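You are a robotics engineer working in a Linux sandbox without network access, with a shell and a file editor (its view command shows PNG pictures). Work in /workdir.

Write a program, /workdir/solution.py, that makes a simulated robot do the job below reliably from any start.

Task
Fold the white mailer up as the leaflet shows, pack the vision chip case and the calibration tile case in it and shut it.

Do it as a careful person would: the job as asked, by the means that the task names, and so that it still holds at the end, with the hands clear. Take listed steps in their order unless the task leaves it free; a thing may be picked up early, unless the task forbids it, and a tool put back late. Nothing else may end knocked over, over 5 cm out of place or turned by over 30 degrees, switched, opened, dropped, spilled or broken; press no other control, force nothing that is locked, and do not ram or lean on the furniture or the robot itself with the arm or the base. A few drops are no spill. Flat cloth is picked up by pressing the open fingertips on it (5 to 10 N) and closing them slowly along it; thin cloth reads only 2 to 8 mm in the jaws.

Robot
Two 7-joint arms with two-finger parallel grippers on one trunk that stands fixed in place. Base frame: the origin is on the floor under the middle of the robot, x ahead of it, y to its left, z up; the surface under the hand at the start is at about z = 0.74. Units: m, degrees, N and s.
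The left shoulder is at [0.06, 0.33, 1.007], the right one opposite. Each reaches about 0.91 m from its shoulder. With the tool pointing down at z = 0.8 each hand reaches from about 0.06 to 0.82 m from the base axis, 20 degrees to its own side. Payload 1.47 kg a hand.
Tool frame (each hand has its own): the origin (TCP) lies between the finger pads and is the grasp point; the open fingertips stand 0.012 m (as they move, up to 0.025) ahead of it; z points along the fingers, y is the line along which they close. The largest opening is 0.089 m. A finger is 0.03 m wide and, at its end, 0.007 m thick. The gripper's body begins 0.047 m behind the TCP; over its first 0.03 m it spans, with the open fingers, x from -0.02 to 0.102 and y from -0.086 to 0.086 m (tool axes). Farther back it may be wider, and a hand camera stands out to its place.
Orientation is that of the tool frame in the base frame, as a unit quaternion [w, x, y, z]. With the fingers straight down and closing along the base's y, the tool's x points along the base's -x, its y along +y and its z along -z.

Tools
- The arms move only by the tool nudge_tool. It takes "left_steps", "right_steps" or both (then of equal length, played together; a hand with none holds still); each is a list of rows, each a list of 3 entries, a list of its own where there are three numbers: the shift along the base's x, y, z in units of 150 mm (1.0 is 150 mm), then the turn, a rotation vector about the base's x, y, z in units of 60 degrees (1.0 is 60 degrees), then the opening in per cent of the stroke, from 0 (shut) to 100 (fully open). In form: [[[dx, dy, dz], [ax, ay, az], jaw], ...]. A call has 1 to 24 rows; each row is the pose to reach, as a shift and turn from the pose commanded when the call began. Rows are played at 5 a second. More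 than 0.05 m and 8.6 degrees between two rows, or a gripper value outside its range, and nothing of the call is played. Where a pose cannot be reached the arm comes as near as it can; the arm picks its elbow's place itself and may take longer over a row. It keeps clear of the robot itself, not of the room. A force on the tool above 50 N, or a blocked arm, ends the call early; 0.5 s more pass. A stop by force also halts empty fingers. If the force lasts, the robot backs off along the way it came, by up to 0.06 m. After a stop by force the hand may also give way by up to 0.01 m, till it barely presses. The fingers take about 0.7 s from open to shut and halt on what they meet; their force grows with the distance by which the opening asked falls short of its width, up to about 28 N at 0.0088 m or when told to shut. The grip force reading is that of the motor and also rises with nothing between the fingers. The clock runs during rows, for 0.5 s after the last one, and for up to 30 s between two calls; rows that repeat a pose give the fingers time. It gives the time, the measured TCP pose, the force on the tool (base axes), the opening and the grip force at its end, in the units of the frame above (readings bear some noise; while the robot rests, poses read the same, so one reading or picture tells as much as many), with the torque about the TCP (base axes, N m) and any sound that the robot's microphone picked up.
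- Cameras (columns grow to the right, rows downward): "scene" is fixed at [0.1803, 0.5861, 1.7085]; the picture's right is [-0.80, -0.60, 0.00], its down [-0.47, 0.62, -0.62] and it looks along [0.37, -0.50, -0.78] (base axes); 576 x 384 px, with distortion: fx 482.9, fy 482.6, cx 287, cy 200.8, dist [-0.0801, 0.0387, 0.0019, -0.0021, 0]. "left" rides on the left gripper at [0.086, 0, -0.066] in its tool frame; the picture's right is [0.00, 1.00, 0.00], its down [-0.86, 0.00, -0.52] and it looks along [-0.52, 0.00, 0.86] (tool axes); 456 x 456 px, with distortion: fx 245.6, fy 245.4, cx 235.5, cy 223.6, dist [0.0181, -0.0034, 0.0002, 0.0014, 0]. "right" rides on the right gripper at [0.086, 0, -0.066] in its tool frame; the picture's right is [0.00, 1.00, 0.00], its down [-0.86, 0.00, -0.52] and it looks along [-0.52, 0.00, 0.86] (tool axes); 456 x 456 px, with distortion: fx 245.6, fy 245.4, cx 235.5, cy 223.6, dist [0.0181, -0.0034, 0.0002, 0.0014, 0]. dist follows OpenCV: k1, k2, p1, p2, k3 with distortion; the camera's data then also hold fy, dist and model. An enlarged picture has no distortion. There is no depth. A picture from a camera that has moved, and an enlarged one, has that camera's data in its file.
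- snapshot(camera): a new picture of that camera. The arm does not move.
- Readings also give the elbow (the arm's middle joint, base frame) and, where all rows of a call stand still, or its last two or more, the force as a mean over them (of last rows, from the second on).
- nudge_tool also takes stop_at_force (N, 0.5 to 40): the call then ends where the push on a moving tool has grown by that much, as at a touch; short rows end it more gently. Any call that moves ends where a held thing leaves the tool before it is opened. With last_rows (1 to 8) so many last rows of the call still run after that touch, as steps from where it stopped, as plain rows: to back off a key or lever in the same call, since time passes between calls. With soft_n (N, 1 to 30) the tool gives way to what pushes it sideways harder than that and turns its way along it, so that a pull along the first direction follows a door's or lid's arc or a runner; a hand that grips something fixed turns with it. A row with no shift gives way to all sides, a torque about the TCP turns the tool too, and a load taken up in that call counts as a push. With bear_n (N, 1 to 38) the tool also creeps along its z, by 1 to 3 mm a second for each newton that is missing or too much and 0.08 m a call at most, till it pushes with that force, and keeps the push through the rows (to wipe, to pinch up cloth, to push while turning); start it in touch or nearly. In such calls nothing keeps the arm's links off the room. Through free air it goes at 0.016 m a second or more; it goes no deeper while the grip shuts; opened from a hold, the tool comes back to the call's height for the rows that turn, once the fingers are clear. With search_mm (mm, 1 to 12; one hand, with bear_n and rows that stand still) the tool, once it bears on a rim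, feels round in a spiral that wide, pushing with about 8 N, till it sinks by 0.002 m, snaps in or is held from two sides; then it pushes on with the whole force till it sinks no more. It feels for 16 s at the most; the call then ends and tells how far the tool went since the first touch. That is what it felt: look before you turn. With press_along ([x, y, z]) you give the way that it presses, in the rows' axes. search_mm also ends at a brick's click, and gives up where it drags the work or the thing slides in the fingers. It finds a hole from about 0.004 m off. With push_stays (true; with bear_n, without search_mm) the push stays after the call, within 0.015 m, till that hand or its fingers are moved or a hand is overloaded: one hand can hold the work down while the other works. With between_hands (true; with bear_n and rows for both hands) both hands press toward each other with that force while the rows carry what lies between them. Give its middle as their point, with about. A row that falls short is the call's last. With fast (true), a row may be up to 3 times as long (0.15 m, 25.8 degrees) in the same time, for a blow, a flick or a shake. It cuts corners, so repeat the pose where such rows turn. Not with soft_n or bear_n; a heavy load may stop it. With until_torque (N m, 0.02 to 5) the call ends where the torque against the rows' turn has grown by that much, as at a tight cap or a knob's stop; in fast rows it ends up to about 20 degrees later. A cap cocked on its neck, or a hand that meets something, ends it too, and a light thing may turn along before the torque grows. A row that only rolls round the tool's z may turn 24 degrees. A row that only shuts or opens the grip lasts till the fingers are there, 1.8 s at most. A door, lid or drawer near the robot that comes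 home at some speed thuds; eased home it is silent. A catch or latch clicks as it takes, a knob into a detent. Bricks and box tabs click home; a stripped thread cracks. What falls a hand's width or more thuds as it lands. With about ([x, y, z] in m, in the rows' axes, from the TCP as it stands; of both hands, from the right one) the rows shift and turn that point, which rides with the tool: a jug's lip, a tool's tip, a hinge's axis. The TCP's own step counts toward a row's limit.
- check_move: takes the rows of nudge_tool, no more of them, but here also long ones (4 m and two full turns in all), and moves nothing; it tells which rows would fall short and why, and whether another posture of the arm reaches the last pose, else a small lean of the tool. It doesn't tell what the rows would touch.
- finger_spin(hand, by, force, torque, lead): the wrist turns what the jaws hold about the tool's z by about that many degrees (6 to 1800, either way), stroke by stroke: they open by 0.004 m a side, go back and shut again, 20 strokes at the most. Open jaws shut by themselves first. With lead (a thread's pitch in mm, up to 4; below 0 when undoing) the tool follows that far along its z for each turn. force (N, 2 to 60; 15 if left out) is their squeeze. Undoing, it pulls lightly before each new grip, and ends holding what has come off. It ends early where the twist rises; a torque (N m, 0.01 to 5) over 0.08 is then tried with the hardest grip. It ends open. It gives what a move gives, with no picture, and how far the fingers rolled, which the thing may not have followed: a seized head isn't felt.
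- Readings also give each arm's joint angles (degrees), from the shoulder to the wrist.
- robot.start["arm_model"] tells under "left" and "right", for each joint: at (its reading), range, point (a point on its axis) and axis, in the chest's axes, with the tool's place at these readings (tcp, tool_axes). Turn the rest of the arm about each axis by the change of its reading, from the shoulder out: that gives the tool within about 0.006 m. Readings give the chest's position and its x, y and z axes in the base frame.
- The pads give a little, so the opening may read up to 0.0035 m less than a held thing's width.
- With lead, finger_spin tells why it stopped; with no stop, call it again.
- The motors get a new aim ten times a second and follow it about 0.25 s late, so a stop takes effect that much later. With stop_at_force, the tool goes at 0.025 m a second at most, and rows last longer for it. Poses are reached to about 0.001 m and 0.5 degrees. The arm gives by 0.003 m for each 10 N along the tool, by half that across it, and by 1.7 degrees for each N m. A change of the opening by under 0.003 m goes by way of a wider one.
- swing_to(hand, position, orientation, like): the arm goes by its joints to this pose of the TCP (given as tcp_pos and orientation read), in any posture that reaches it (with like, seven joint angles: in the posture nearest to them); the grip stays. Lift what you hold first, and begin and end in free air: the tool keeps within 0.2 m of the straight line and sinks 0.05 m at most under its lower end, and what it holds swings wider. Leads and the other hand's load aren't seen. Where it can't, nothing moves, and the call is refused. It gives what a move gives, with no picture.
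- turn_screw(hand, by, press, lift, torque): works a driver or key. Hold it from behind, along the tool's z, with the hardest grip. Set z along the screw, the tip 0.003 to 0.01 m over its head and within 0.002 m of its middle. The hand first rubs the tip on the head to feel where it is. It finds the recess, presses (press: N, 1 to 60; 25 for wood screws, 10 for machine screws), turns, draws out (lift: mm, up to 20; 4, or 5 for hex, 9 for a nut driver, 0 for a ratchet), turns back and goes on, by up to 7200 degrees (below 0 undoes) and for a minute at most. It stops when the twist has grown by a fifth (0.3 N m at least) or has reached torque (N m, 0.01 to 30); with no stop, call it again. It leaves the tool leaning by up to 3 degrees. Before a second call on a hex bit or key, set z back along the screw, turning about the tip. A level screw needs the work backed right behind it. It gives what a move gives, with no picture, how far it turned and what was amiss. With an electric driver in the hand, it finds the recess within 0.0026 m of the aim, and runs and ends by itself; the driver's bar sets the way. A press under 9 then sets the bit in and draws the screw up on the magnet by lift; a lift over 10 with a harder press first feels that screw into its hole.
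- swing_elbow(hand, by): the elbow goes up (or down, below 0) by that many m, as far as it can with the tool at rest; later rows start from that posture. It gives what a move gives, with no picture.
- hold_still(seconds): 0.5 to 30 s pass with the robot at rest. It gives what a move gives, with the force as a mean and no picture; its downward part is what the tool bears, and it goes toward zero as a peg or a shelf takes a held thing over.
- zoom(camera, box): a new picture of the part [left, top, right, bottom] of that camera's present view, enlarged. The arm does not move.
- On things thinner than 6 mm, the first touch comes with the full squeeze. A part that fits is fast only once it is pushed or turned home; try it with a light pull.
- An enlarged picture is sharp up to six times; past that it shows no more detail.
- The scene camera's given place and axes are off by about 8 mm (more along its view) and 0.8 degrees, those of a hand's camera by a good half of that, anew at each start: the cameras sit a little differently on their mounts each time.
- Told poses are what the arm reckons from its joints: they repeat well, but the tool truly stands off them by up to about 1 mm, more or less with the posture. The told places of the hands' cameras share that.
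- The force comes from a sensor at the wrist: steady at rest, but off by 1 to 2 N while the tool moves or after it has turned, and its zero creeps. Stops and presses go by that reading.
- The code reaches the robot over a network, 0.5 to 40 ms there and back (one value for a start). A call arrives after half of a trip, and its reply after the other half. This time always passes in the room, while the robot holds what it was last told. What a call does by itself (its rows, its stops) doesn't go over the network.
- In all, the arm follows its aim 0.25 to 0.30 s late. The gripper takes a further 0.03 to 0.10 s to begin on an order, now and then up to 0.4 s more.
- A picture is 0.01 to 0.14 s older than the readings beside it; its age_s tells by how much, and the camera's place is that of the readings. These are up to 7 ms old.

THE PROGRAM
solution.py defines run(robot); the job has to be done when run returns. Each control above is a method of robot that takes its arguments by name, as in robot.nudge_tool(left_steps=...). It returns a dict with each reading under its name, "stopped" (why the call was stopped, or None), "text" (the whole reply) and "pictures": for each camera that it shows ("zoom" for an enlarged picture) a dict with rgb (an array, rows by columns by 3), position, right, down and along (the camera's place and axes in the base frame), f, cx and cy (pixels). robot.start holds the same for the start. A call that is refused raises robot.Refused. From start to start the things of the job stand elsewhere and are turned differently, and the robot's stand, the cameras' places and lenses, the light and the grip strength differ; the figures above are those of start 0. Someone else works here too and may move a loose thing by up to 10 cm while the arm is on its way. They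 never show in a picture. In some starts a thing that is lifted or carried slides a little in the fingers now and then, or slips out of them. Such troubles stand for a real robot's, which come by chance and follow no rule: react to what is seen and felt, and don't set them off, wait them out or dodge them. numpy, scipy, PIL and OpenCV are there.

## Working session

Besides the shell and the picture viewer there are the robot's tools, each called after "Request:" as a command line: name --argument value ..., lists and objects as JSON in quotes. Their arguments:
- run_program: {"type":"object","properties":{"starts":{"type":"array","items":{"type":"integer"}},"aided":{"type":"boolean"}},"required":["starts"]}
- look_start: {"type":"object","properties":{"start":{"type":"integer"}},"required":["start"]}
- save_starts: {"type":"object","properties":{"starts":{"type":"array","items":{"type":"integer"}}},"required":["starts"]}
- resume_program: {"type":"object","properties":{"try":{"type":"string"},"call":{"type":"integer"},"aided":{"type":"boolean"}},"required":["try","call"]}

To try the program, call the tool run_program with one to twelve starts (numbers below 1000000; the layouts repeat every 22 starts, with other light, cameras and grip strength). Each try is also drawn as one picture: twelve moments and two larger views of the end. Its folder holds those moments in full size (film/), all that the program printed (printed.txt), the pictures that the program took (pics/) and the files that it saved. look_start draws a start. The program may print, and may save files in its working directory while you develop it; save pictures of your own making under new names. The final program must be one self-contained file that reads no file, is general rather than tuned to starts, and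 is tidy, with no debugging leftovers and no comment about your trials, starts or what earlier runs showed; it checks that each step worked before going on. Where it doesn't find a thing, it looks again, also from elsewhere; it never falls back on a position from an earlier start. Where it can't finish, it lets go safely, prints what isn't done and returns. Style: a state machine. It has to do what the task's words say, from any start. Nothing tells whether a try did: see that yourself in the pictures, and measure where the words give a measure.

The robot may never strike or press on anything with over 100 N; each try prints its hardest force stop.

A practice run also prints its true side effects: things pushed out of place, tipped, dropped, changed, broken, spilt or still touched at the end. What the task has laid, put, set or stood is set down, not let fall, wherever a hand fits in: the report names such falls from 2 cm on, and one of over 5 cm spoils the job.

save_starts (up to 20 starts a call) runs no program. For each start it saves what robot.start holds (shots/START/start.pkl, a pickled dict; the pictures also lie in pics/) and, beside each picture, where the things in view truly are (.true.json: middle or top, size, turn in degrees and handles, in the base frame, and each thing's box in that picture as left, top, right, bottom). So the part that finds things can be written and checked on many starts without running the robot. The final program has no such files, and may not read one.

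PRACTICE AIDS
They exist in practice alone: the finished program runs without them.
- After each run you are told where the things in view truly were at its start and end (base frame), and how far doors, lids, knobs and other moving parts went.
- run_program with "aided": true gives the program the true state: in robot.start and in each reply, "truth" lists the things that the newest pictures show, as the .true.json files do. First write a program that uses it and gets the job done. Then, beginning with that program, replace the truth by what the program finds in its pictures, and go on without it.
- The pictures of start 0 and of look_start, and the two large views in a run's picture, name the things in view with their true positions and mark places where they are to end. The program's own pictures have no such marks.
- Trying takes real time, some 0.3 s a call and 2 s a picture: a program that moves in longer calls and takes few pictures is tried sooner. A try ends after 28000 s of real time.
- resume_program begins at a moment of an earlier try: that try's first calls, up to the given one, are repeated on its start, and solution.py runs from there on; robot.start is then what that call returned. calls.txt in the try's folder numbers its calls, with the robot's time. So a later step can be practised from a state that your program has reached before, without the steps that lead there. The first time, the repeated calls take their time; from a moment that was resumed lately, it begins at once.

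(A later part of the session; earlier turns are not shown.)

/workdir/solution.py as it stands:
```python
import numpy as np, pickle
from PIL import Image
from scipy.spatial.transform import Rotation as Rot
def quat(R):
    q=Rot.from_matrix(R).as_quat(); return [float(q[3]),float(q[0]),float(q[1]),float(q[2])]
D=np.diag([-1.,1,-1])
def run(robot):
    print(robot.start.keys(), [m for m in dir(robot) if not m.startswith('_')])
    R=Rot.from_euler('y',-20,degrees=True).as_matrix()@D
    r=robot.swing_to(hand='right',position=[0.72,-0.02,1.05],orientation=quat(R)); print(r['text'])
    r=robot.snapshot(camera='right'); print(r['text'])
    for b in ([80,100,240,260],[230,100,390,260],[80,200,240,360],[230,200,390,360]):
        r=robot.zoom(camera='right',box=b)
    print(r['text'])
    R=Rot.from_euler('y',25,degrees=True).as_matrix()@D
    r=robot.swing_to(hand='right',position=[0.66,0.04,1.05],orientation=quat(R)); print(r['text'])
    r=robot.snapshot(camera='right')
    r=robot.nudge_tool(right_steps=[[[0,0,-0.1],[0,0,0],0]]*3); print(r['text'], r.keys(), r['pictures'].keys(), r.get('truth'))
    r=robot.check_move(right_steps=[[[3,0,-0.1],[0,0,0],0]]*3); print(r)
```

Request:
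run_program --starts '[0]' --aided true

```text
start 0: the program crashed; ended at 2 s after 7 calls; force stops 0; side effects: none; picture: runs/002_start0/film.png
truly, at the start (base frame, m): white mailer middle [0.539, 0.015, 0.741], turned -42.0 degrees; vision chip case middle [0.697, 0.401, 0.749], turned -159.0 degrees; white mailer inside top [0.541, 0.018, 0.743], turned -42.0 degrees; calibration tile case middle [0.572, -0.242, 0.749], turned -171.0 degrees; white mailer front wall middle [0.479, -0.051, 0.741], turned to 0.0 degrees (shut 90.0, open 0.0); white mailer right front ear middle [0.573, -0.135, 0.741], turned to -0.0 degrees (shut 90.0, open 0.0); white mailer left front ear middle [0.386, 0.034, 0.741], turned to -0.0 degrees (shut 90.0, open 0.0); white mailer right outer wall middle [0.638, -0.074, 0.741], turned to -0.0 degrees (shut 90.0, open 0.0); white mailer right wall top middle [0.663, -0.097, 0.741], turned to 0.0 degrees (shut 90.0, open 0.0); white mailer right inner wall middle [0.688, -0.119, 0.741], turned to 0.0 degrees (shut 90.0, open 0.0); white mailer left outer wall middle [0.439, 0.105, 0.741], turned to -0.0 degrees (shut 90.0, open 0.0); white mailer left wall top middle [0.414, 0.128, 0.741], turned to -0.0 degrees (shut 90.0, open 0.0); white mailer back wall middle [0.599, 0.082, 0.741], turned to -0.0 degrees (shut 90.0, open 0.0); white mailer right back ear middle [0.691, -0.004, 0.741], turned to 0.0 degrees (shut 90.0, open 0.0)
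truly, at the end (base frame, m): white mailer middle [0.539, 0.015, 0.741], turned -42.0 degrees; vision chip case middle [0.697, 0.401, 0.749], turned -159.0 degrees; white mailer inside top [0.541, 0.018, 0.743], turned -42.0 degrees; calibration tile case middle [0.572, -0.242, 0.749], turned -171.0 degrees; white mailer right back ear middle [0.691, -0.004, 0.741], turned to 0.0 degrees (shut 90.0, open 0.0); white mailer right lid wing middle [0.743, 0.071, 0.741], turned to 0.0 degrees (shut 90.0, open 0.0); white mailer right wall top middle [0.663, -0.097, 0.741], turned to 0.0 degrees (shut 90.0, open 0.0); white mailer right outer wall middle [0.638, -0.074, 0.741], turned to -0.0 degrees (shut 90.0, open 0.0); white mailer right inner wall middle [0.688, -0.119, 0.741], turned to 0.0 degrees (shut 90.0, open 0.0); leaflet middle [0.963, -0.098, 0.873], turned -91.0 degrees; white mailer back wall middle [0.599, 0.082, 0.741], turned to -0.0 degrees (shut 90.0, open 0.0); white mailer lid middle [0.657, 0.147, 0.741], turned to -0.0 degrees (shut 90.0, open 0.0); white mailer right front ear middle [0.573, -0.135, 0.741], turned to -0.0 degrees (shut 90.0, open 0.0); white mailer tuck flap middle [0.714, 0.21, 0.741], turned to -0.0 degrees (shut 90.0, open 0.0); white mailer front wall middle [0.479, -0.051, 0.741], turned to 0.0 degrees (shut 90.0, open 0.0); white mailer left back ear middle [0.504, 0.165, 0.741], turned to 0.0 degrees (shut 90.0, open 0.0)
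truly, parts that move: white mailer front wall turns from 90 (shut) to 0 (open) degrees: 0 at the start, 0 to 0 on the way, 0 at the end; white mailer right front ear turns from 90 (shut) to 0 (open) degrees: -0 at the start, -0 to -0 on the way, -0 at the end; white mailer left front ear turns from 90 (shut) to 0 (open) degrees: -0 at the start, -0 to -0 on the way, -0 at the end; white mailer right outer wall turns from 90 (shut) to 0 (open) degrees: -0 at the start, -0 to -0 on the way, -0 at the end; white mailer right wall top turns from 90 (shut) to 0 (open) degrees: 0 at the start, 0 to 0 on the way, 0 at the end; white mailer right inner wall turns from 90 (shut) to 0 (open) degrees: 0 at the start, 0 to 0 on the way, 0 at the end; white mailer left outer wall turns from 90 (shut) to 0 (open) degrees: -0 at the start, -0 to -0 on the way, -0 at the end; white mailer left wall top turns from 90 (shut) to 0 (open) degrees: -0 at the start, -0 to -0 on the way, -0 at the end
dict_keys(['stopped', 'text', 'clock', 'left_tcp_pos', 'left_orientation', 'left_wrist_force', 'left_ft_torque', 'left_grip_width', 'left_grip_force', 'left_joint angles', 'left_elbow', 'right_tcp_pos', 'right_orientation', 'right_wrist_force', 'right_ft_torque', 'right_grip_width', 'right_grip_force', 'right_joint angles', 'right_elbow', 'chest position', 'chest axes', 'truth', 'pictures', 'arm_model']) ['Refused', 'start']
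clock: 2.3
left_tcp_pos: [0.3329, 0.6233, 1.0823]
left_orientation: [0.0, 0.0, 1.0, 0.0]
left_wrist_force: [0.0, 0.1, 0.0]
left_ft_torque: [0.0, 0.0, -0.01]
left_grip_width: 0.0889
left_grip_force: 0.0
left_joint angles: [-55.7, -15.2, 7.4, 113.7, 2.0, 81.5, 131.1]
left_elbow: [0.051, 0.3039, 1.303]
right_tcp_pos: [0.7201, -0.0195, 1.0505]
right_orientation: [0.172, 0.002, 0.985, 0.001]
right_wrist_force: [-0.4, -0.5, -0.3]
right_ft_torque: [0.08, -0.06, 0.01]
right_grip_width: 0.0889
right_grip_force: 0.0
right_joint angles: [17.2, 45.3, 24.4, 45.8, -28.5, 75.2, -144.0]
right_elbow: [0.285, -0.2378, 1.1791]
chest position: [-0.0001, -0.0002, 1.0068]
chest axes: [[1.0, -0.0001, 0.0], [0.0001, 1.0, 0.0], [0.0, 0.0, 1.0]]
taken
2.86 times; it has an f, cx and cy of its own
Traceback (most recent call last):
  File "solution.py", line 16, in run
    r=robot.swing_to(hand='right',position=[0.66,0.04,1.05],orientation=quat(R)); print(r['text'])
Refused: it found no way there; nothing moved
```

```bash
cd /workdir; ls -R runs/002_start0; cat runs/002_start0/calls.txt; python3 -c "
from PIL import Image;import glob,numpy as np
f=sorted(glob.glob('runs/002_start0/pics/*.png'));print(f)
ims=[np.array(Image.open(x).convert('RGB').resize((456,456)).rotate(180)) for x in f[-5:]]
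Image.fromarray(np.hstack(ims)).save('view/a.png')"; python3 -V; python3 -c "import mujoco;print(mujoco.__version__)"
```

```text
runs/002_start0:
calls.txt
film
film.png
pics
printed.txt
solution.py

runs/002_start0/film:
00_0s.png
01_0s.png
02_0s.png
03_0s.png
04_0s.png
05_0s.png
06_2s.png
07_2s.png
08_2s.png
09_2s.png
10_2s.png
11_2s.png

runs/002_start0/pics:
000_left.json
000_left.png
000_right.json
000_right.png
000_scene.json
000_scene.png
002_right.json
002_right.png
003_zoom.json
003_zoom.png
004_zoom.json
004_zoom.png
005_zoom.json
005_zoom.png
006_zoom.json
006_zoom.png
1 2.3 s swing_to
2 2.3 s snapshot
3 2.3 s zoom
4 2.3 s zoom
5 2.3 s zoom
6 2.4 s zoom
['runs/002_start0/pics/000_left.png', 'runs/002_start0/pics/000_right.png', 'runs/002_start0/pics/000_scene.png', 'runs/002_start0/pics/002_right.png', 'runs/002_start0/pics/003_zoom.png', 'runs/002_start0/pics/004_zoom.png', 'runs/002_start0/pics/005_zoom.png', 'runs/002_start0/pics/006_zoom.png']
Python 3.13.15
3.10.0
```

View /workdir/view/a.png

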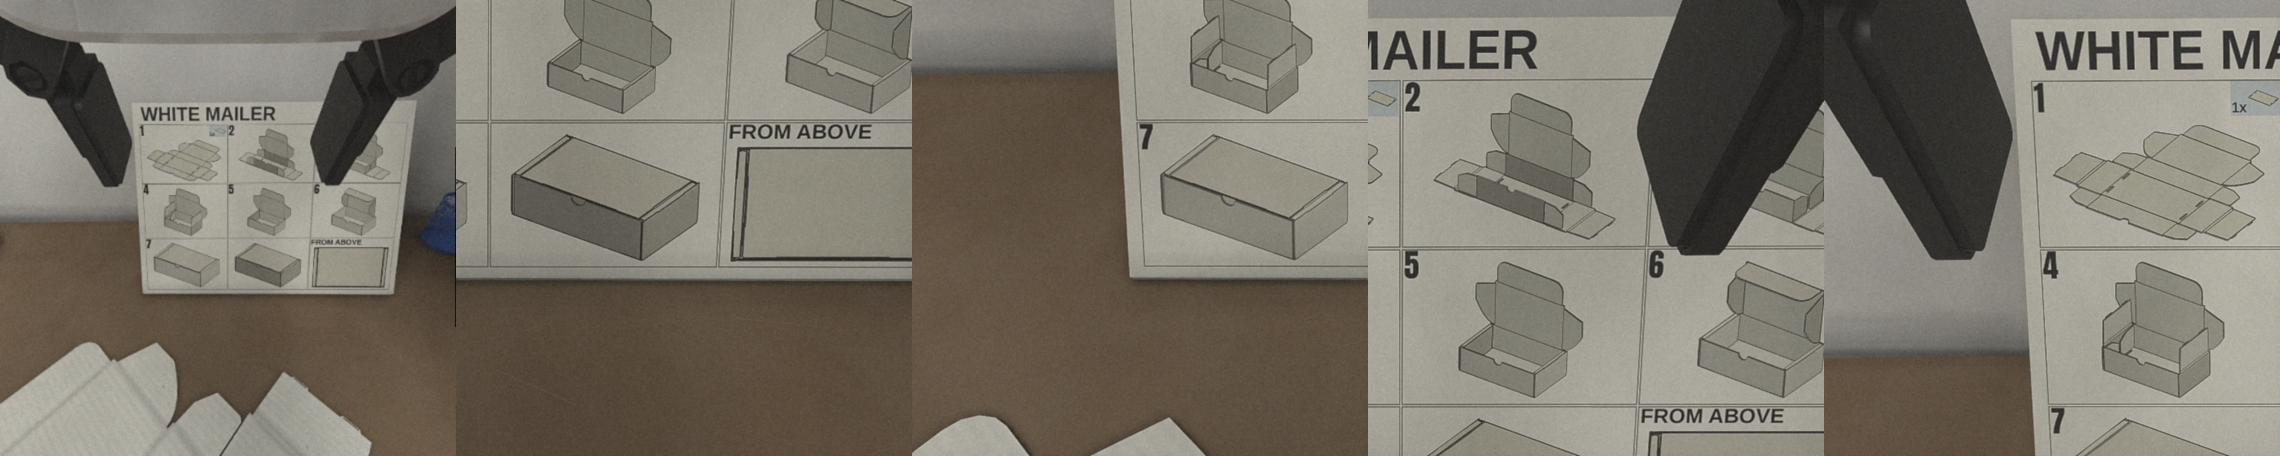

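```bash
cd /workdir; cat > dev/lib0.py <<'E'
import numpy as np, pickle, time, cv2
from scipy.spatial.transform import Rotation as Rot
np.set_printoptions(precision=3,suppress=True,linewidth=200)
HANDS=('left','right')
def quat(R):
    q=Rot.from_matrix(R).as_quat(); return [float(q[3]),float(q[0]),float(q[1]),float(q[2])]
def mat(q): return Rot.from_quat([q[1],q[2],q[3],q[0]]).as_matrix()
def rx(a): return Rot.from_euler('x',a,degrees=True).as_matrix()
def ry(a): return Rot.from_euler('y',a,degrees=True).as_matrix()
def rz(a): return Rot.from_euler('z',a,degrees=True).as_matrix()
DOWN=np.diag([-1.,1,-1])
V=lambda *a: np.array(a,float)
class Bot:
    def __init__(s,robot):
        s.robot=robot; s.last=robot.start; s.sync(); s.jaw={h:min(100,s.last[h+'_grip_width']/0.0889*100) for h in HANDS}
        s.truth={}; s.note(robot.start); s.n=0
    def note(s,r):
        for t in r.get('truth') or []: s.truth[t['name'].replace('white mailer ','')]=t
    def sync(s,hands=HANDS):
        if not hasattr(s,'p'): s.p={};s.R={}
        for h in hands:
            s.p[h]=np.array(s.last[h+'_tcp_pos']); s.R[h]=mat(s.last[h+'_orientation'])
    def pos(s,h): return np.array(s.last[h+'_tcp_pos'])
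    def force(s,h): return np.array(s.last[h+'_wrist_force'])
    def swing(s,h,p,R,**k):
        s.last=s.robot.swing_to(hand=h,position=[float(x) for x in p],orientation=quat(R),**k); s.p[h]=np.array(p,float); s.R[h]=R
    def rows(s,h,way,step,turn):
        out=[];p,R,j=s.p[h],s.R[h],s.jaw[h]
        for w in way:
            p2=p if w[0] is None else np.array(w[0],float); R2=R if len(w)<2 or w[1] is None else w[1]; j2=j if len(w)<3 or w[2] is None else w[2]
            rv=Rot.from_matrix(R2@R.T).as_rotvec()
            n=max(1,int(np.ceil(max(np.linalg.norm(p2-p)/step,np.degrees(np.linalg.norm(rv))/turn)-1e-6)))
            for i in range(1,n+1): out.append((p+(p2-p)*i/n,Rot.from_rotvec(rv*i/n).as_matrix()@R,j2))
            p,R,j=p2,R2,j2
        return out
    def go(s,left=None,right=None,step=0.04,turn=8.0,**k):
        rows={h:s.rows(h,w,step,turn) for h,w in (('left',left),('right',right)) if w}
        n=max(map(len,rows.values()))
        for r in rows.values(): r+= [r[-1]]*(n-len(r))
        for i in range(0,n,24):
            a={h+'_steps':[[((p-s.p[h])/0.15).tolist(),(Rot.from_matrix(R@s.R[h].T).as_rotvec(degrees=True)/60).tolist(),float(j)] for p,R,j in r[i:i+24]] for h,r in rows.items()}
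            s.last=s.robot.nudge_tool(**a,**k); s.note(s.last)
            for h,r in rows.items(): s.p[h],s.R[h],s.jaw[h]=r[i:i+24][-1]
            extra=[l for l in s.last['text'].split('\n') if not l.startswith(('clock','left_','right_','chest'))]
            if extra: print('   !',s.last['clock'],extra)
            if s.last['stopped']:
                s.sync(list(rows)); return s.last['stopped']
    def mv(s,h,*way,**k): return s.go(**{h:list(way)},**k)
    def snap(s,cam,name=None,box=None):
        r=s.robot.zoom(camera=cam,box=[int(b) for b in box]) if box is not None else s.robot.snapshot(camera=cam)
        s.note(r); s.seen=[t['name'].replace('white mailer ','') for t in r.get('truth') or []]
        pic=dict(r['pictures']['zoom' if box is not None else cam])
        if name:
            pickle.dump(dict(pic=pic,state={k:v for k,v in s.last.items() if k!='pictures'},truth=s.truth),open(name+'.pkl','wb'))
        return pic
    def show(s,tag=''):
        print(tag,'t',s.last['clock'],*[f"{h[0]} {s.pos(h)*1000} F{s.force(h)} w{s.last[h+'_grip_width']}" for h in HANDS])
    def ang(s,tag=''):
        m=s.truth.get('white mailer',{})
        print(tag,m.get('centre'),m.get('yaw'),m.get('tilt'),{''.join(w[0] for w in n.split()):t['now'] for n,t in s.truth.items() if 'now' in t and abs(t['now'])>0.5})
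E
cat > dev/e1.py <<'E'
def run(robot):
    b=Bot(robot); t=time.time()
    b.mv('left',(V(0.35,0.55,1.08),)); print(time.time()-t,b.last['clock'],b.last.keys(),b.last.get('pictures',{}).keys(),len(b.last.get('truth') or []))
    m=b.truth['white mailer'];c=np.array(m['centre']);M=rz(m['yaw'])
    R=ry(31)@DOWN
    ctr=c+M@V(0,0.07,0)
    b.mv('right',(ctr+V(0.04,0,0.36)-R@V(0.086,0,-0.066),R)); b.show(); print(time.time()-t)
    b.snap('right','top'); print(time.time()-t)
    for i,(x,y) in enumerate([(0.17,0),(0.09,-0.07),(0.09,0.09),(0.06,0.22),(0,-0.08)]):
        R=ry(12)@DOWN
        b.mv('right',(c+M@V(x,y,0)+V(0,0,0.22)-R@V(0.086,0,-0.066),R)); b.show()
        b.snap('right',f'z{i}',[235-90,139-90,235+90,139+90])
    print(time.time()-t)
    # the left gripper seen by the right camera
    b.go(left=[(V(0.5,0.2,1.0),DOWN)],right=[(V(0.5,-0.2,1.05),DOWN)])
    R=rz(90)@ry(-40)@DOWN
    b.mv('right',(V(0.5,-0.15,1.06)-R@V(0.086,0,-0.066),R)); b.show()
    R=rz(90)@ry(-75)@DOWN
    b.mv('right',(V(0.5,-0.15,1.04)-R@V(0.086,0,-0.066),R)); b.show()
    for yaw in (0,-90):
      for j in (100,50,0):
        b.mv('left',(None,rz(yaw)@DOWN,j),(None,),(None,),(None,)); b.show()
        b.snap('right',f'g{yaw}_{j}',[235-60,154-70,235+60,154+50])
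      b.snap('right',f'g{yaw}_all')
    print(time.time()-t)
E
cat > mk.sh <<'E'
#!/bin/bash
cd /workdir/dev; cat "$@" > ../solution.py; python3 -m py_compile ../solution.py; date
E
chmod +x mk.sh; ./mk.sh lib0.py e1.py
```

```text
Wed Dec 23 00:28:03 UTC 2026
```

Request:
run_program --starts '[2]' --aided true

```text
start 2: the program ran to its end; ended at 33 s after 30 calls; force stops 0; side effects: none; picture: runs/003_start2/film.png
truly, at the start (base frame, m): white mailer middle [0.432, 0.032, 0.741], turned -91.0 degrees; vision chip case middle [0.533, 0.439, 0.749], turned -28.0 degrees; white mailer inside top [0.436, 0.032, 0.743], turned -91.0 degrees; calibration tile case middle [0.56, -0.304, 0.749], turned -4.0 degrees; white mailer right inner wall middle [0.428, -0.169, 0.741], turned to 0.0 degrees (shut 90.0, open 0.0); white mailer right wall top middle [0.429, -0.136, 0.741], turned to 0.0 degrees (shut 90.0, open 0.0); white mailer left inner wall middle [0.436, 0.233, 0.741], turned to 0.0 degrees (shut 90.0, open 0.0); white mailer right outer wall middle [0.43, -0.102, 0.741], turned to -0.0 degrees (shut 90.0, open 0.0); white mailer left wall top middle [0.435, 0.2, 0.741], turned to 0.0 degrees (shut 90.0, open 0.0); white mailer left outer wall middle [0.435, 0.166, 0.741], turned to -0.0 degrees (shut 90.0, open 0.0); white mailer right back ear middle [0.518, -0.096, 0.741], turned to 0.0 degrees (shut 90.0, open 0.0); white mailer right front ear middle [0.342, -0.092, 0.741], turned to -0.0 degrees (shut 90.0, open 0.0); white mailer left back ear middle [0.523, 0.157, 0.741], turned to 0.0 degrees (shut 90.0, open 0.0); white mailer left front ear middle [0.346, 0.16, 0.741], turned to -0.0 degrees (shut 90.0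, open 0.0); white mailer right lid wing middle [0.608, -0.086, 0.741], turned to 0.0 degrees (shut 90.0, open 0.0); white mailer left lid wing middle [0.613, 0.143, 0.741], turned to 0.0 degrees (shut 90.0, open 0.0)
truly, at the end (base frame, m): white mailer middle [0.432, 0.032, 0.741], turned -91.0 degrees; vision chip case middle [0.533, 0.439, 0.749], turned -28.0 degrees; white mailer inside top [0.436, 0.032, 0.743], turned -91.0 degrees; calibration tile case middle [0.56, -0.304, 0.749], turned -4.0 degrees; white mailer left back ear middle [0.523, 0.157, 0.741], turned to 0.0 degrees (shut 90.0, open 0.0); white mailer left wall top middle [0.435, 0.2, 0.741], turned to 0.0 degrees (shut 90.0, open 0.0); white mailer left inner wall middle [0.436, 0.233, 0.741], turned to 0.0 degrees (shut 90.0, open 0.0); white mailer left outer wall middle [0.435, 0.166, 0.741], turned to -0.0 degrees (shut 90.0, open 0.0); white mailer left lid wing middle [0.613, 0.143, 0.741], turned to 0.0 degrees (shut 90.0, open 0.0); white mailer left front ear middle [0.346, 0.16, 0.741], turned to -0.0 degrees (shut 90.0, open 0.0); white mailer back wall middle [0.522, 0.031, 0.741], turned to -0.0 degrees (shut 90.0, open 0.0); white mailer lid middle [0.61, 0.029, 0.741], turned to -0.0 degrees (shut 90.0, open 0.0); white mailer right inner wall middle [0.428, -0.169, 0.741], turned to 0.0 degrees (shut 90.0, open 0.0); white mailer right wall top middle [0.429, -0.136, 0.741], turned to 0.0 degrees (shut 90.0, open 0.0); white mailer right outer wall middle [0.43, -0.102, 0.741], turned to -0.0 degrees (shut 90.0, open 0.0); white mailer right back ear middle [0.518, -0.096, 0.741], turned to 0.0 degrees (shut 90.0, open 0.0)
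truly, parts that move: white mailer right inner wall turns from 90 (shut) to 0 (open) degrees: 0 at the start, 0 to 0 on the way, 0 at the end; white mailer right wall top turns from 90 (shut) to 0 (open) degrees: 0 at the start, 0 to 0 on the way, 0 at the end; white mailer left inner wall turns from 90 (shut) to 0 (open) degrees: 0 at the start, 0 to 0 on the way, 0 at the end; white mailer right outer wall turns from 90 (shut) to 0 (open) degrees: -0 at the start, -0 to -0 on the way, -0 at the end; white mailer left wall top turns from 90 (shut) to 0 (open) degrees: 0 at the start, 0 to 0 on the way, 0 at the end; white mailer left outer wall turns from 90 (shut) to 0 (open) degrees: -0 at the start, -0 to -0 on the way, -0 at the end; white mailer right back ear turns from 90 (shut) to 0 (open) degrees: 0 at the start, 0 to 0 on the way, 0 at the end; white mailer right front ear turns from 90 (shut) to 0 (open) degrees: -0 at the start, -0 to -0 on the way, -0 at the end
 the tool's z of: [360.0, -40.0]", 'the right forearm leant on something, up to 42 N', 'hardest press of base, trunk or arm so far: 41 N', 'stops so far: 1', 'stopped in row 5 (right hand): the arm was blocked (forearm on something outside); the commanded pose is now the measured one']
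 t 19.5 l [ 499.8  201.3 1000. ] F[-0.2  0.1 -0.3] w0.0888 r [ 454.5 -209.8 1060.1] F[ 0.9  0.3 -0.4] w0.0888
   ! 21.5 ["right joints allow a turn about the tool's z of: [360.0, -30.0]", 'the right forearm leant on something, up to 22 N', 'hardest press of base, trunk or arm so far: 41 N', 'stops so far: 2', 'stopped in row 4 (right hand): the arm was blocked; the commanded pose is now the measured one']
 t 21.5 l [ 499.9  201.3 1000. ] F[0.1 0.4 0. ] w0.0888 r [ 461.7 -186.  1068.8] F[ 1.4  0.4 -0.5] w0.0888
   ! 23.7 ["left joints allow a turn about the tool's z of: [60.0, -330.0]", 'hardest press of base, trunk or arm so far: 41 N', 'stops so far: 2']
 t 23.7 l [ 499.4  200.6 1000. ] F[ 0.2  0.2 -0.1] w0.0888 r [ 461.7 -186.  1068.8] F[ 1.3  0.3 -0.3] w0.0888
   ! 25.5 ["left joints allow a turn about the tool's z of: [60.0, -330.0]", 'hardest press of base, trunk or arm so far: 41 N', 'stops so far: 2']
 t 25.5 l [499.7 200.4 999.9] F[-0.1  0.1 -0.1] w0.0448 r [ 461.7 -186.  1068.8] F[ 1.3  0.3 -0.3] w0.0888
   ! 27.2 ["left joints allow a turn about the tool's z of: [60.0, -330.0]", 'hardest press of base, trunk or arm so far: 41 N', 'stops so far: 2']
 t 27.2 l [499.7 200.5 999.9] F[-0.2  0.1 -0.2] w0.0 r [ 461.7 -186.  1068.8] F[ 1.3  0.3 -0.3] w0.0888
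   ! 29.8 ['left hand out of reach, approached as far as the arm can: row 10 (row 10: joint 7 at its end (1 is at the shoulder); short by 0.002 m and 9.0 degrees)', "left joints allow a turn about the tool's z of: [0.0, -350.0]", 'hardest press of base, trunk or arm so far: 41 N', 'stops so far: 2']
 t 29.8 l [499.2 200.6 998.2] F[-0.4  0.5 -0.1] w0.0888 r [ 461.8 -185.8 1068.9] F[ 1.4  0.7 -0.4] w0.0888
   ! 31.6 ["left joints allow a turn about the tool's z of: [0.0, -350.0]", 'hardest press of base, trunk or arm so far: 41 N', 'stops so far: 2']
 t 31.6 l [499.4 200.8 999.1] F[-0.1  0.2  0. ] w0.0445 r [ 461.7 -186.  1068.8] F[ 1.3  0.6 -0.2] w0.0888
   ! 33.4 ["left joints allow a turn about the tool's z of: [0.0, -350.0]", 'hardest press of base, trunk or arm so far: 41 N', 'stops so far: 2']
 t 33.4 l [499.4 200.8 999.1] F[-0.2  0.1  0. ] w0.0 r [ 461.7 -186.  1068.8] F[ 1.1  0.4 -0.4] w0.0888
43.625425815582275
```

```bash
cd /workdir; head -c 2500 runs/003_start2/printed.txt; ls runs/003_start2; cat > dev/tile.py <<'E'
import sys,pickle,numpy as np
from PIL import Image
cols=int(sys.argv[1]); w=int(sys.argv[2])
ims=[]
for f in sys.argv[3:]:
    im=Image.fromarray(pickle.load(open(f,'rb'))['pic']['rgb']) if f.endswith('pkl') else Image.open(f).convert('RGB')
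    im=im.resize((w,int(im.height*w/im.width)),Image.LANCZOS)
    from PIL import ImageDraw
    ImageDraw.Draw(im).text((3,3),f.split('/')[-1][:-4],fill=(255,255,0))
    ims.append(im)
h=max(i.height for i in ims); rows=-(-len(ims)//cols)
o=Image.new('RGB',(w*min(cols,len(ims)),h*rows))
for k,i in enumerate(ims): o.paste(i,(w*(k%cols),h*(k//cols)))
o.save('/workdir/view/a.png')
E
python3 dev/tile.py 4 456 runs/003_start2/{top,z?,g0_all}.pkl runs/003_start2/film/11*
```

```text
   ! 2.2 ["left joints allow a turn about the tool's z of: [30.0, -360.0]"]
2.1706981658935547 2.2 dict_keys(['stopped', 'text', 'clock', 'left_tcp_pos', 'left_orientation', 'left_wrist_force', 'left_ft_torque', 'left_grip_width', 'left_grip_force', 'left_joint angles', 'left_elbow', 'right_tcp_pos', 'right_orientation', 'right_wrist_force', 'right_ft_torque', 'right_grip_width', 'right_grip_force', 'right_joint angles', 'right_elbow', "left joints allow a turn about the tool's z of", 'chest position', 'chest axes', 'truth', 'pictures']) dict_keys([]) 16
   ! 4.2 ['right hand out of reach, approached as far as the arm can: row 6 (row 6: the arm is stretched; short by 0.02 m and 2.0 degrees)', "right joints allow a turn about the tool's z of: [330.0, -20.0]"]
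 t 4.2 l [ 350.1  550.1 1080. ] F[ 0.1 -0.1  0.2] w0.0888 r [ 548.2  -13.2 1003.8] F[-0.8 -0.3  1. ] w0.0888
4.452879190444946
5.759497880935669
   ! 6.2 ["right joints allow a turn about the tool's z of: [360.0, -10.0]"]
 t 6.2 l [ 350.   550.4 1080. ] F[ 0.2  0.5 -0.5] w0.0888 r [ 465.6 -181.7  882.2] F[-0.1  0.3  0. ] w0.0888
   ! 7.4 ["right joints allow a turn about the tool's z of: [320.0, -70.0]"]
 t 7.4 l [ 350.   550.2 1080.1] F[-0.1  0.2 -0.2] w0.0888 r [ 397.4 -101.3  882.8] F[-0.1  0.   0.3] w0.0888
   ! 8.8 ["right joints allow a turn about the tool's z of: [360.0, 0.0]"]
 t 8.8 l [ 350.   550.2 1080. ] F[-0.2  0.6 -0.2] w0.0888 r [ 557.9 -103.6  882.2] F[-0.3  0.   0.3] w0.0888
   ! 11.0 ["right joints allow a turn about the tool's z of: [350.0, -10.0]"]
 t 11.0 l [ 350.   550.2 1080.1] F[0.2 0.  0.1] w0.0888 r [688.1 -75.8 883.4] F[-0.2  0.2  0.3] w0.0888
   ! 13.9 ["right joints allow a turn about the tool's z of: [360.0, -30.0]"]
 t 13.9 l [ 350.   550.2 1080. ] F[-0.2  0.  -0.1] w0.0888 r [389.3 -10.4 882.7] F[-0.2 -0.1  0.2] w0.0888
20.384008407592773
   ! 17.3 ["left joints allow a turn about the tool's z of: [60.0, -330.0]", "right joints allow a turn about the tool's z of: [340.0, -60.0]"]
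   ! 19.5 ["right joints allow a turn about the tool's z of: [360.0, -40.0]", 'the right forearm leant on something, up to 42 N', 'hardest press of base, trunk or arm so far: 41 N', 'stops so far: 1', 'stopped in row 5 (right hand): the arm was blocked (forearm on something outside); the commanded pose is now the measured one']
 t 19.5 l [ 499.8  201.3 1000. ] F[-0.2  0.1 -0.3] w0.0888 r [ 454.5 -209.8 1060.1] F[ 0.9  0.3 -0.4] w0.0888
   ! 21.5 ["right joints allow a turn about the tool's z of:calls.txt
film
film.png
g-90_0.pkl
g-90_100.pkl
g-90_50.pkl
g-90_all.pkl
g0_0.pkl
g0_100.pkl
g0_50.pkl
g0_all.pkl
pics
printed.txt
solution.py
top.pkl
z0.pkl
z1.pkl
z2.pkl
z3.pkl
z4.pkl
```

View /workdir/view/a.png

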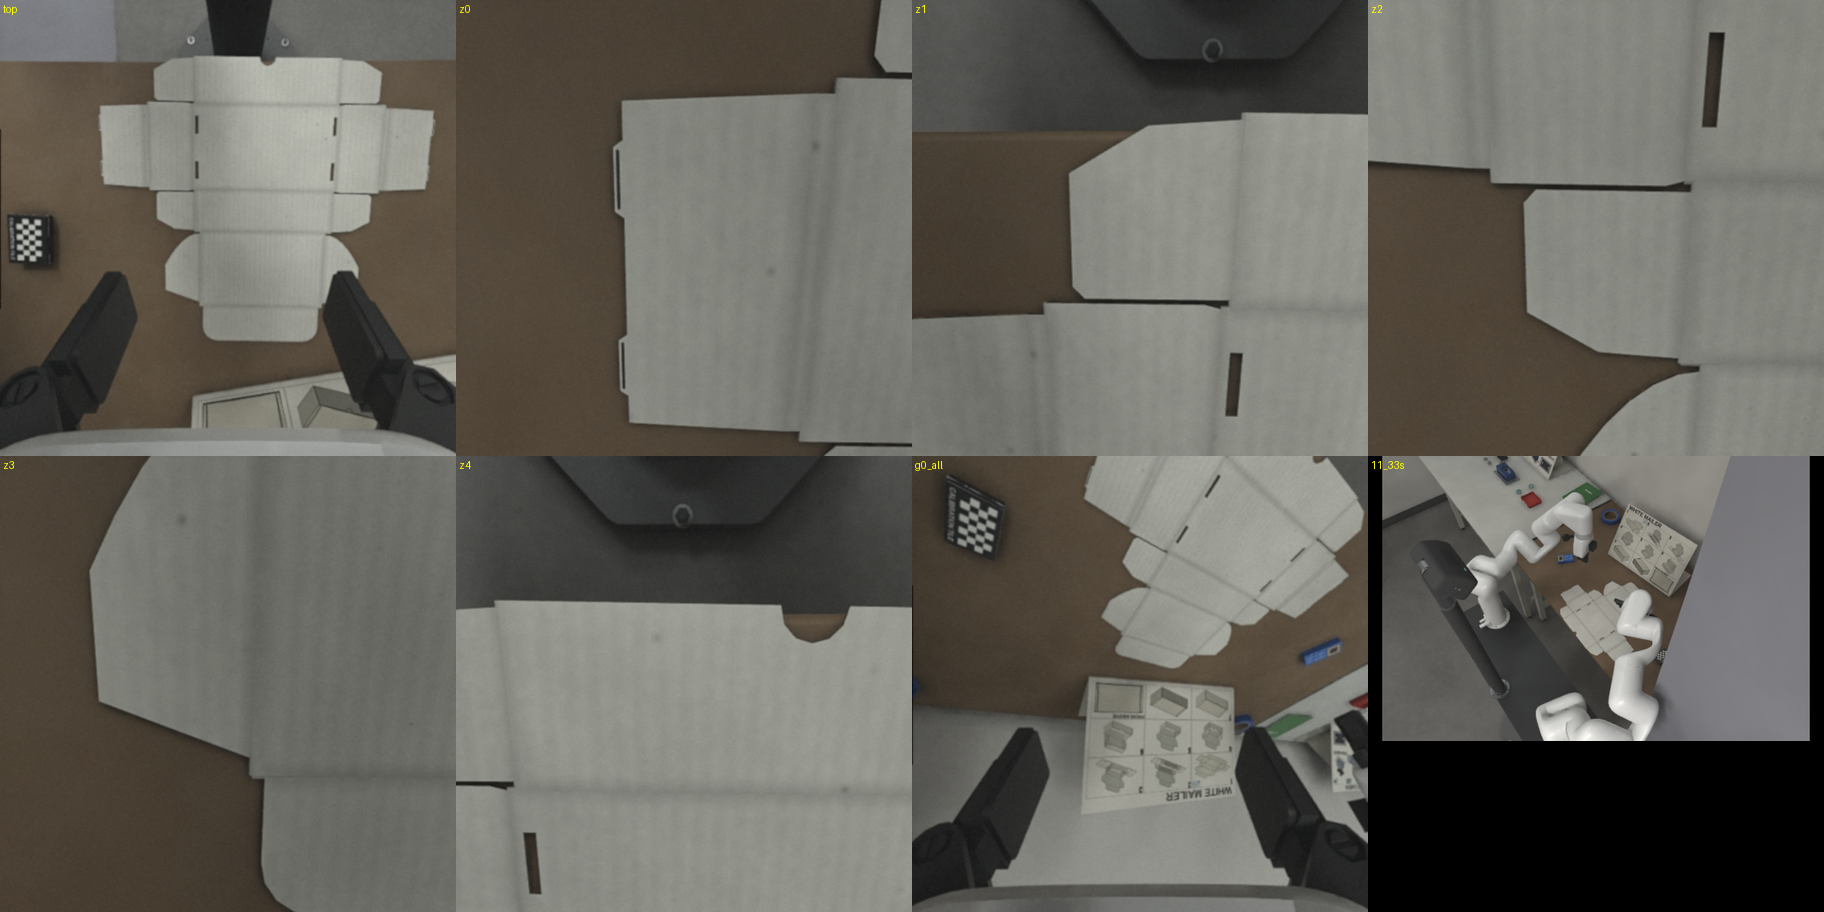

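```bash
cd /workdir; cat > dev/cam.py <<'E'
import numpy as np,cv2,pickle,json
def project(pic,P):
    d=np.asarray(P,float)-pic['position']
    z=d@pic['along']; x=d@pic['right']/z; y=d@pic['down']/z
    k1,k2,p1,p2,k3=pic.get('dist',np.zeros(5)); r=np.minimum(x*x+y*y,2.5); g=1+r*(k1+r*(k2+r*k3))
    u=x*g+2*p1*x*y+p2*(r+2*x*x); v=y*g+p1*(r+2*y*y)+2*p2*x*y
    o=np.stack([pic['f']*u+pic['cx'],pic.get('fy',pic['f'])*v+pic['cy']],-1); o[z<0.01]=-1e4
    return o
def ray(pic,uv):
    K=np.array([[pic['f'],0,pic['cx']],[0,pic.get('fy',pic['f']),pic['cy']],[0,0,1]])
    n=cv2.undistortPoints(np.array(uv,float).reshape(-1,1,2),K,np.array(pic.get('dist',np.zeros(5)),float)).reshape(-1,2)
    return n[:,:1]*pic['right']+n[:,1:]*pic['down']+pic['along']
def hit(pic,uv,z):
    d=ray(pic,uv); return pic['position']+d*((z-pic['position'][2])/d[:,2:])
def ortho(pic,o,u,v,w,h):
    X,Y=np.meshgrid(np.arange(w),np.arange(h)); uv=project(pic,o+X[...,None]*u+Y[...,None]*v).astype(np.float32)
    return cv2.remap(pic['rgb'],uv[...,0],uv[...,1],cv2.INTER_CUBIC)
def start(s):
    T={}
    for c in ['scene','left','right']:
        for t in json.load(open(f'/workdir/shots/{s}/pics/000_{c}.true.json'))['things']: T[t['name']]=t
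    return pickle.load(open(f'/workdir/shots/{s}/start.pkl','rb')),T
E
cat > /tmp/a.py <<'E'
import sys; sys.path.insert(0,'dev')
from cam import *; from lib0 import *
from PIL import Image
c=V(0.432,0.032,0.7428);M=rz(-91)
out=[]
for i,(x,y) in enumerate([(0.17,0),(0.10,-0.07),(0.10,0.09),(0.08,0.23),(0.03,-0.07)]):
    p=pickle.load(open(f'runs/003_start2/z{i}.pkl','rb'))['pic']
    s=0.00025;n=560
    im=ortho(p,c+M@V(x-.07,y+.07,0),M[:,0]*s,-M[:,1]*s,n,n)
    for k in range(15):
        ov=im.copy();cv2.line(ov,(k*40,0),(k*40,n),(0,255,255));cv2.line(ov,(0,k*40),(n,k*40),(0,255,255)); im=cv2.addWeighted(im,.75,ov,.25,0)
        cv2.putText(im,str(round(x*1000-70+k*10)),(k*40+1,10),0,.35,(255,255,0));cv2.putText(im,str(round(y*1000+70-k*10)),(0,k*40-1),0,.35,(255,255,0))
    out.append(im)
p=pickle.load(open(f'runs/003_start2/top.pkl','rb'))['pic']
out.append(ortho(p,c+M@V(-.28,.36,0),M[:,0]*.001,-M[:,1]*.001,n,n))
Image.fromarray(np.vstack([np.hstack(out[:3]),np.hstack(out[3:])])).save('view/a.png')
out=[]
for s in (2,6,8,9,13,16,18,11):
    d,T=start(s)
    im=ortho(d['pictures']['scene'],V(1.3,1.0,.74),V(0,-.004,0),V(-.004,0,0),500,350)
    for k in range(21):
        ov=im.copy();cv2.line(ov,(k*25,0),(k*25,n),(0,255,255));cv2.line(ov,(0,k*25),(n,k*25),(0,255,255)); im=cv2.addWeighted(im,.85,ov,.15,0)
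        cv2.putText(im,str(10-k),(k*25+1,10),0,.35,(255,255,0));cv2.putText(im,str(13-k),(0,k*25-1),0,.35,(255,255,0))
    out.append(im)
Image.fromarray(np.vstack([np.hstack(out[:4]),np.hstack(out[4:])])).save('view/b.png')
E
python3 /tmp/a.py
```

```text
(no output)
```

View /workdir/view/a.png

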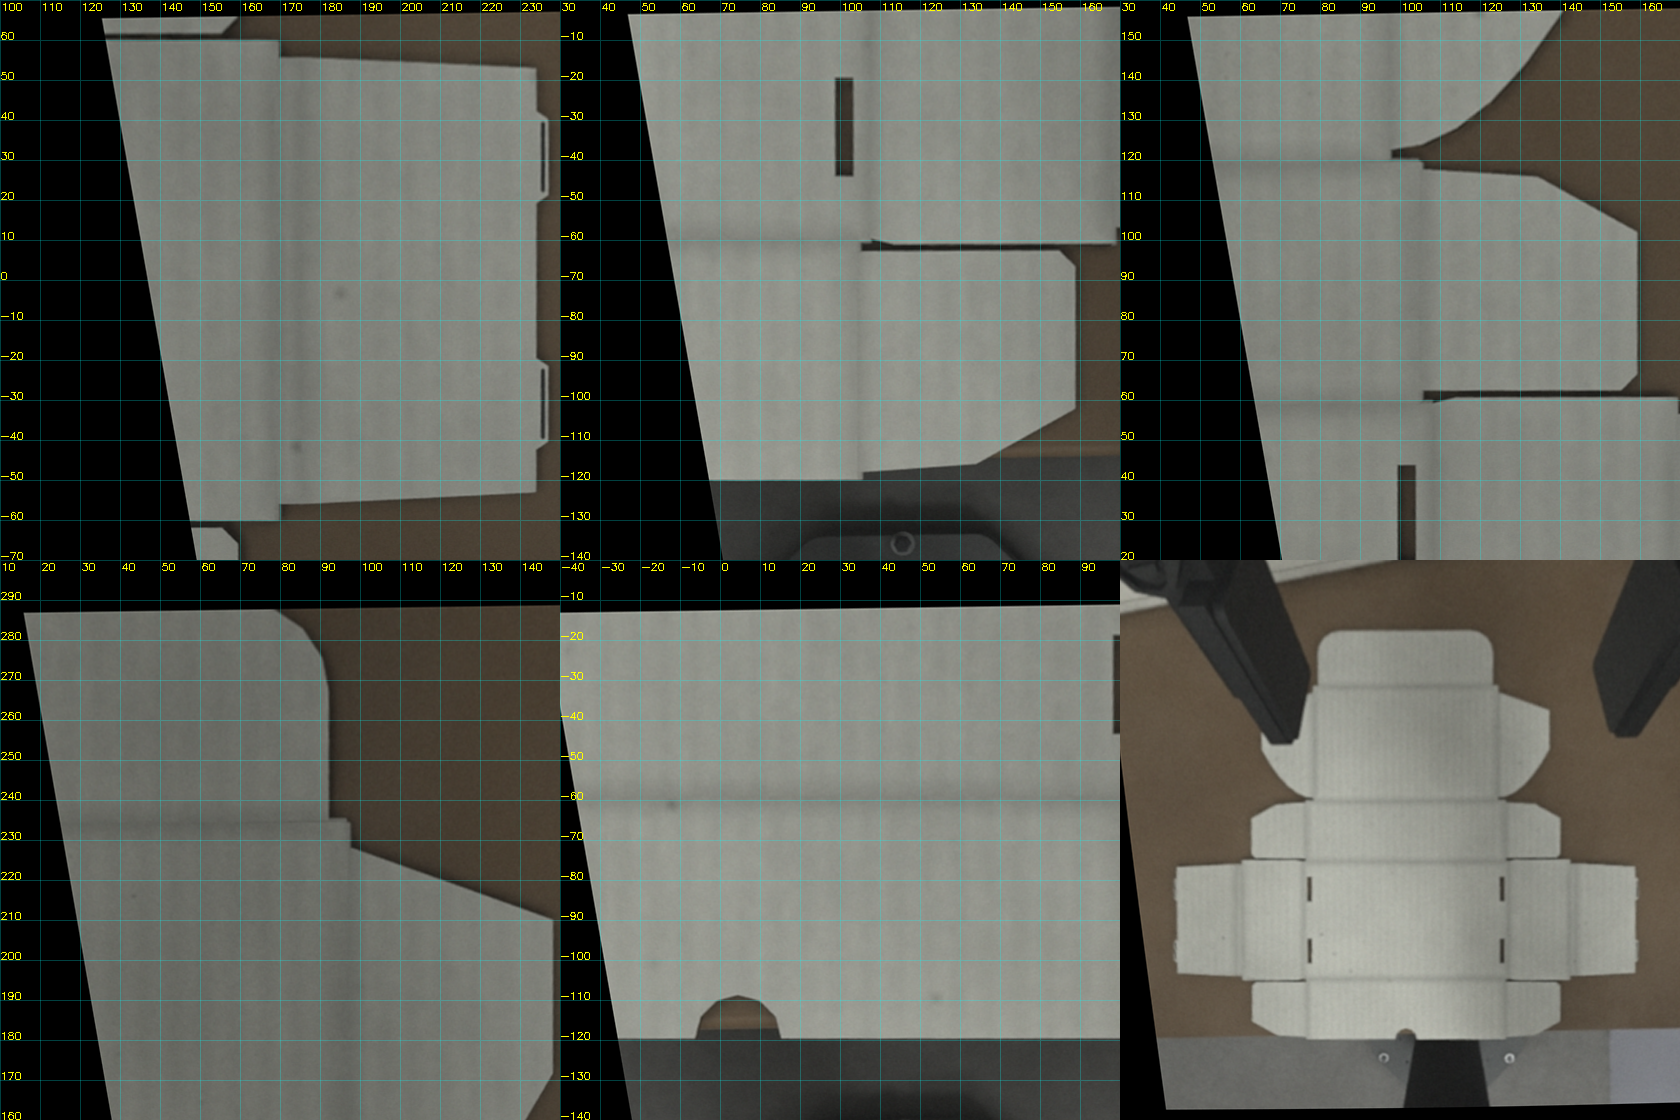

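View /workdir/view/b.png

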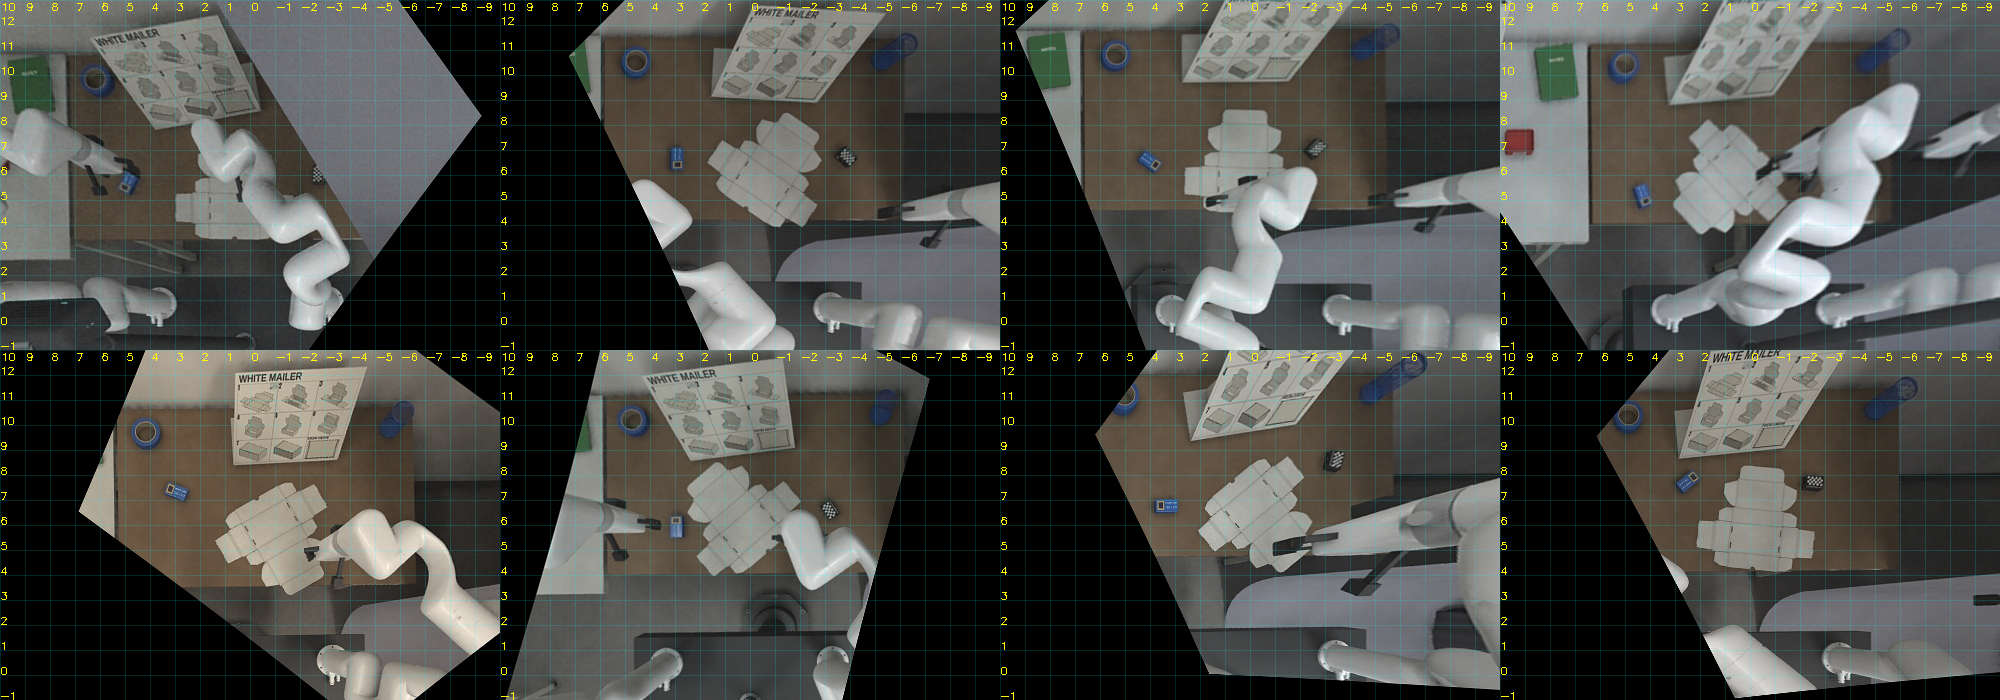

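```bash
cd /workdir; sed -i "s/if not l.startswith(('clock','left_','right_','chest'))\]/if not l.startswith(('clock','left_','right_','chest','left joints','right joints','stops so','hardest'))]/" dev/lib0.py
cat > dev/e2.py <<'E'
def run(robot):
    b=Bot(robot); t=time.time()
    def J(): print(b.last['left_joint angles'],b.last['right_joint angles'],b.last['left_elbow'],b.last['right_elbow'])
    F=rz(180)@DOWN
    b.swing('right',V(0.5,-0.15,1.0),F,like=[20,0,0,90,0,90,0]); J()
    b.swing('left',V(0.5,0.3,1.05),F,like=[0,0,0,90,0,90,0]); J()
    # left camera looks along -y
    R=rz(-90)@ry(-59)@DOWN
    b.mv('left',(V(0.5,0.25,1.03)-R@V(0.086,0,-0.066),R)); b.show(); J()
    for yaw in (0,-90):
      for j in (100,50,0):
        b.mv('right',(None,rz(yaw)@F,j),(None,),(None,),(None,)); b.show(); J()
        b.snap('left',f'g{yaw}_{j}',[235-60,224-70,235+60,224+50])
      b.snap('left',f'g{yaw}_all')
    print(time.time()-t)
E
./mk.sh lib0.py e2.py
```

```text
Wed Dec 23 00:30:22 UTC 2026
```

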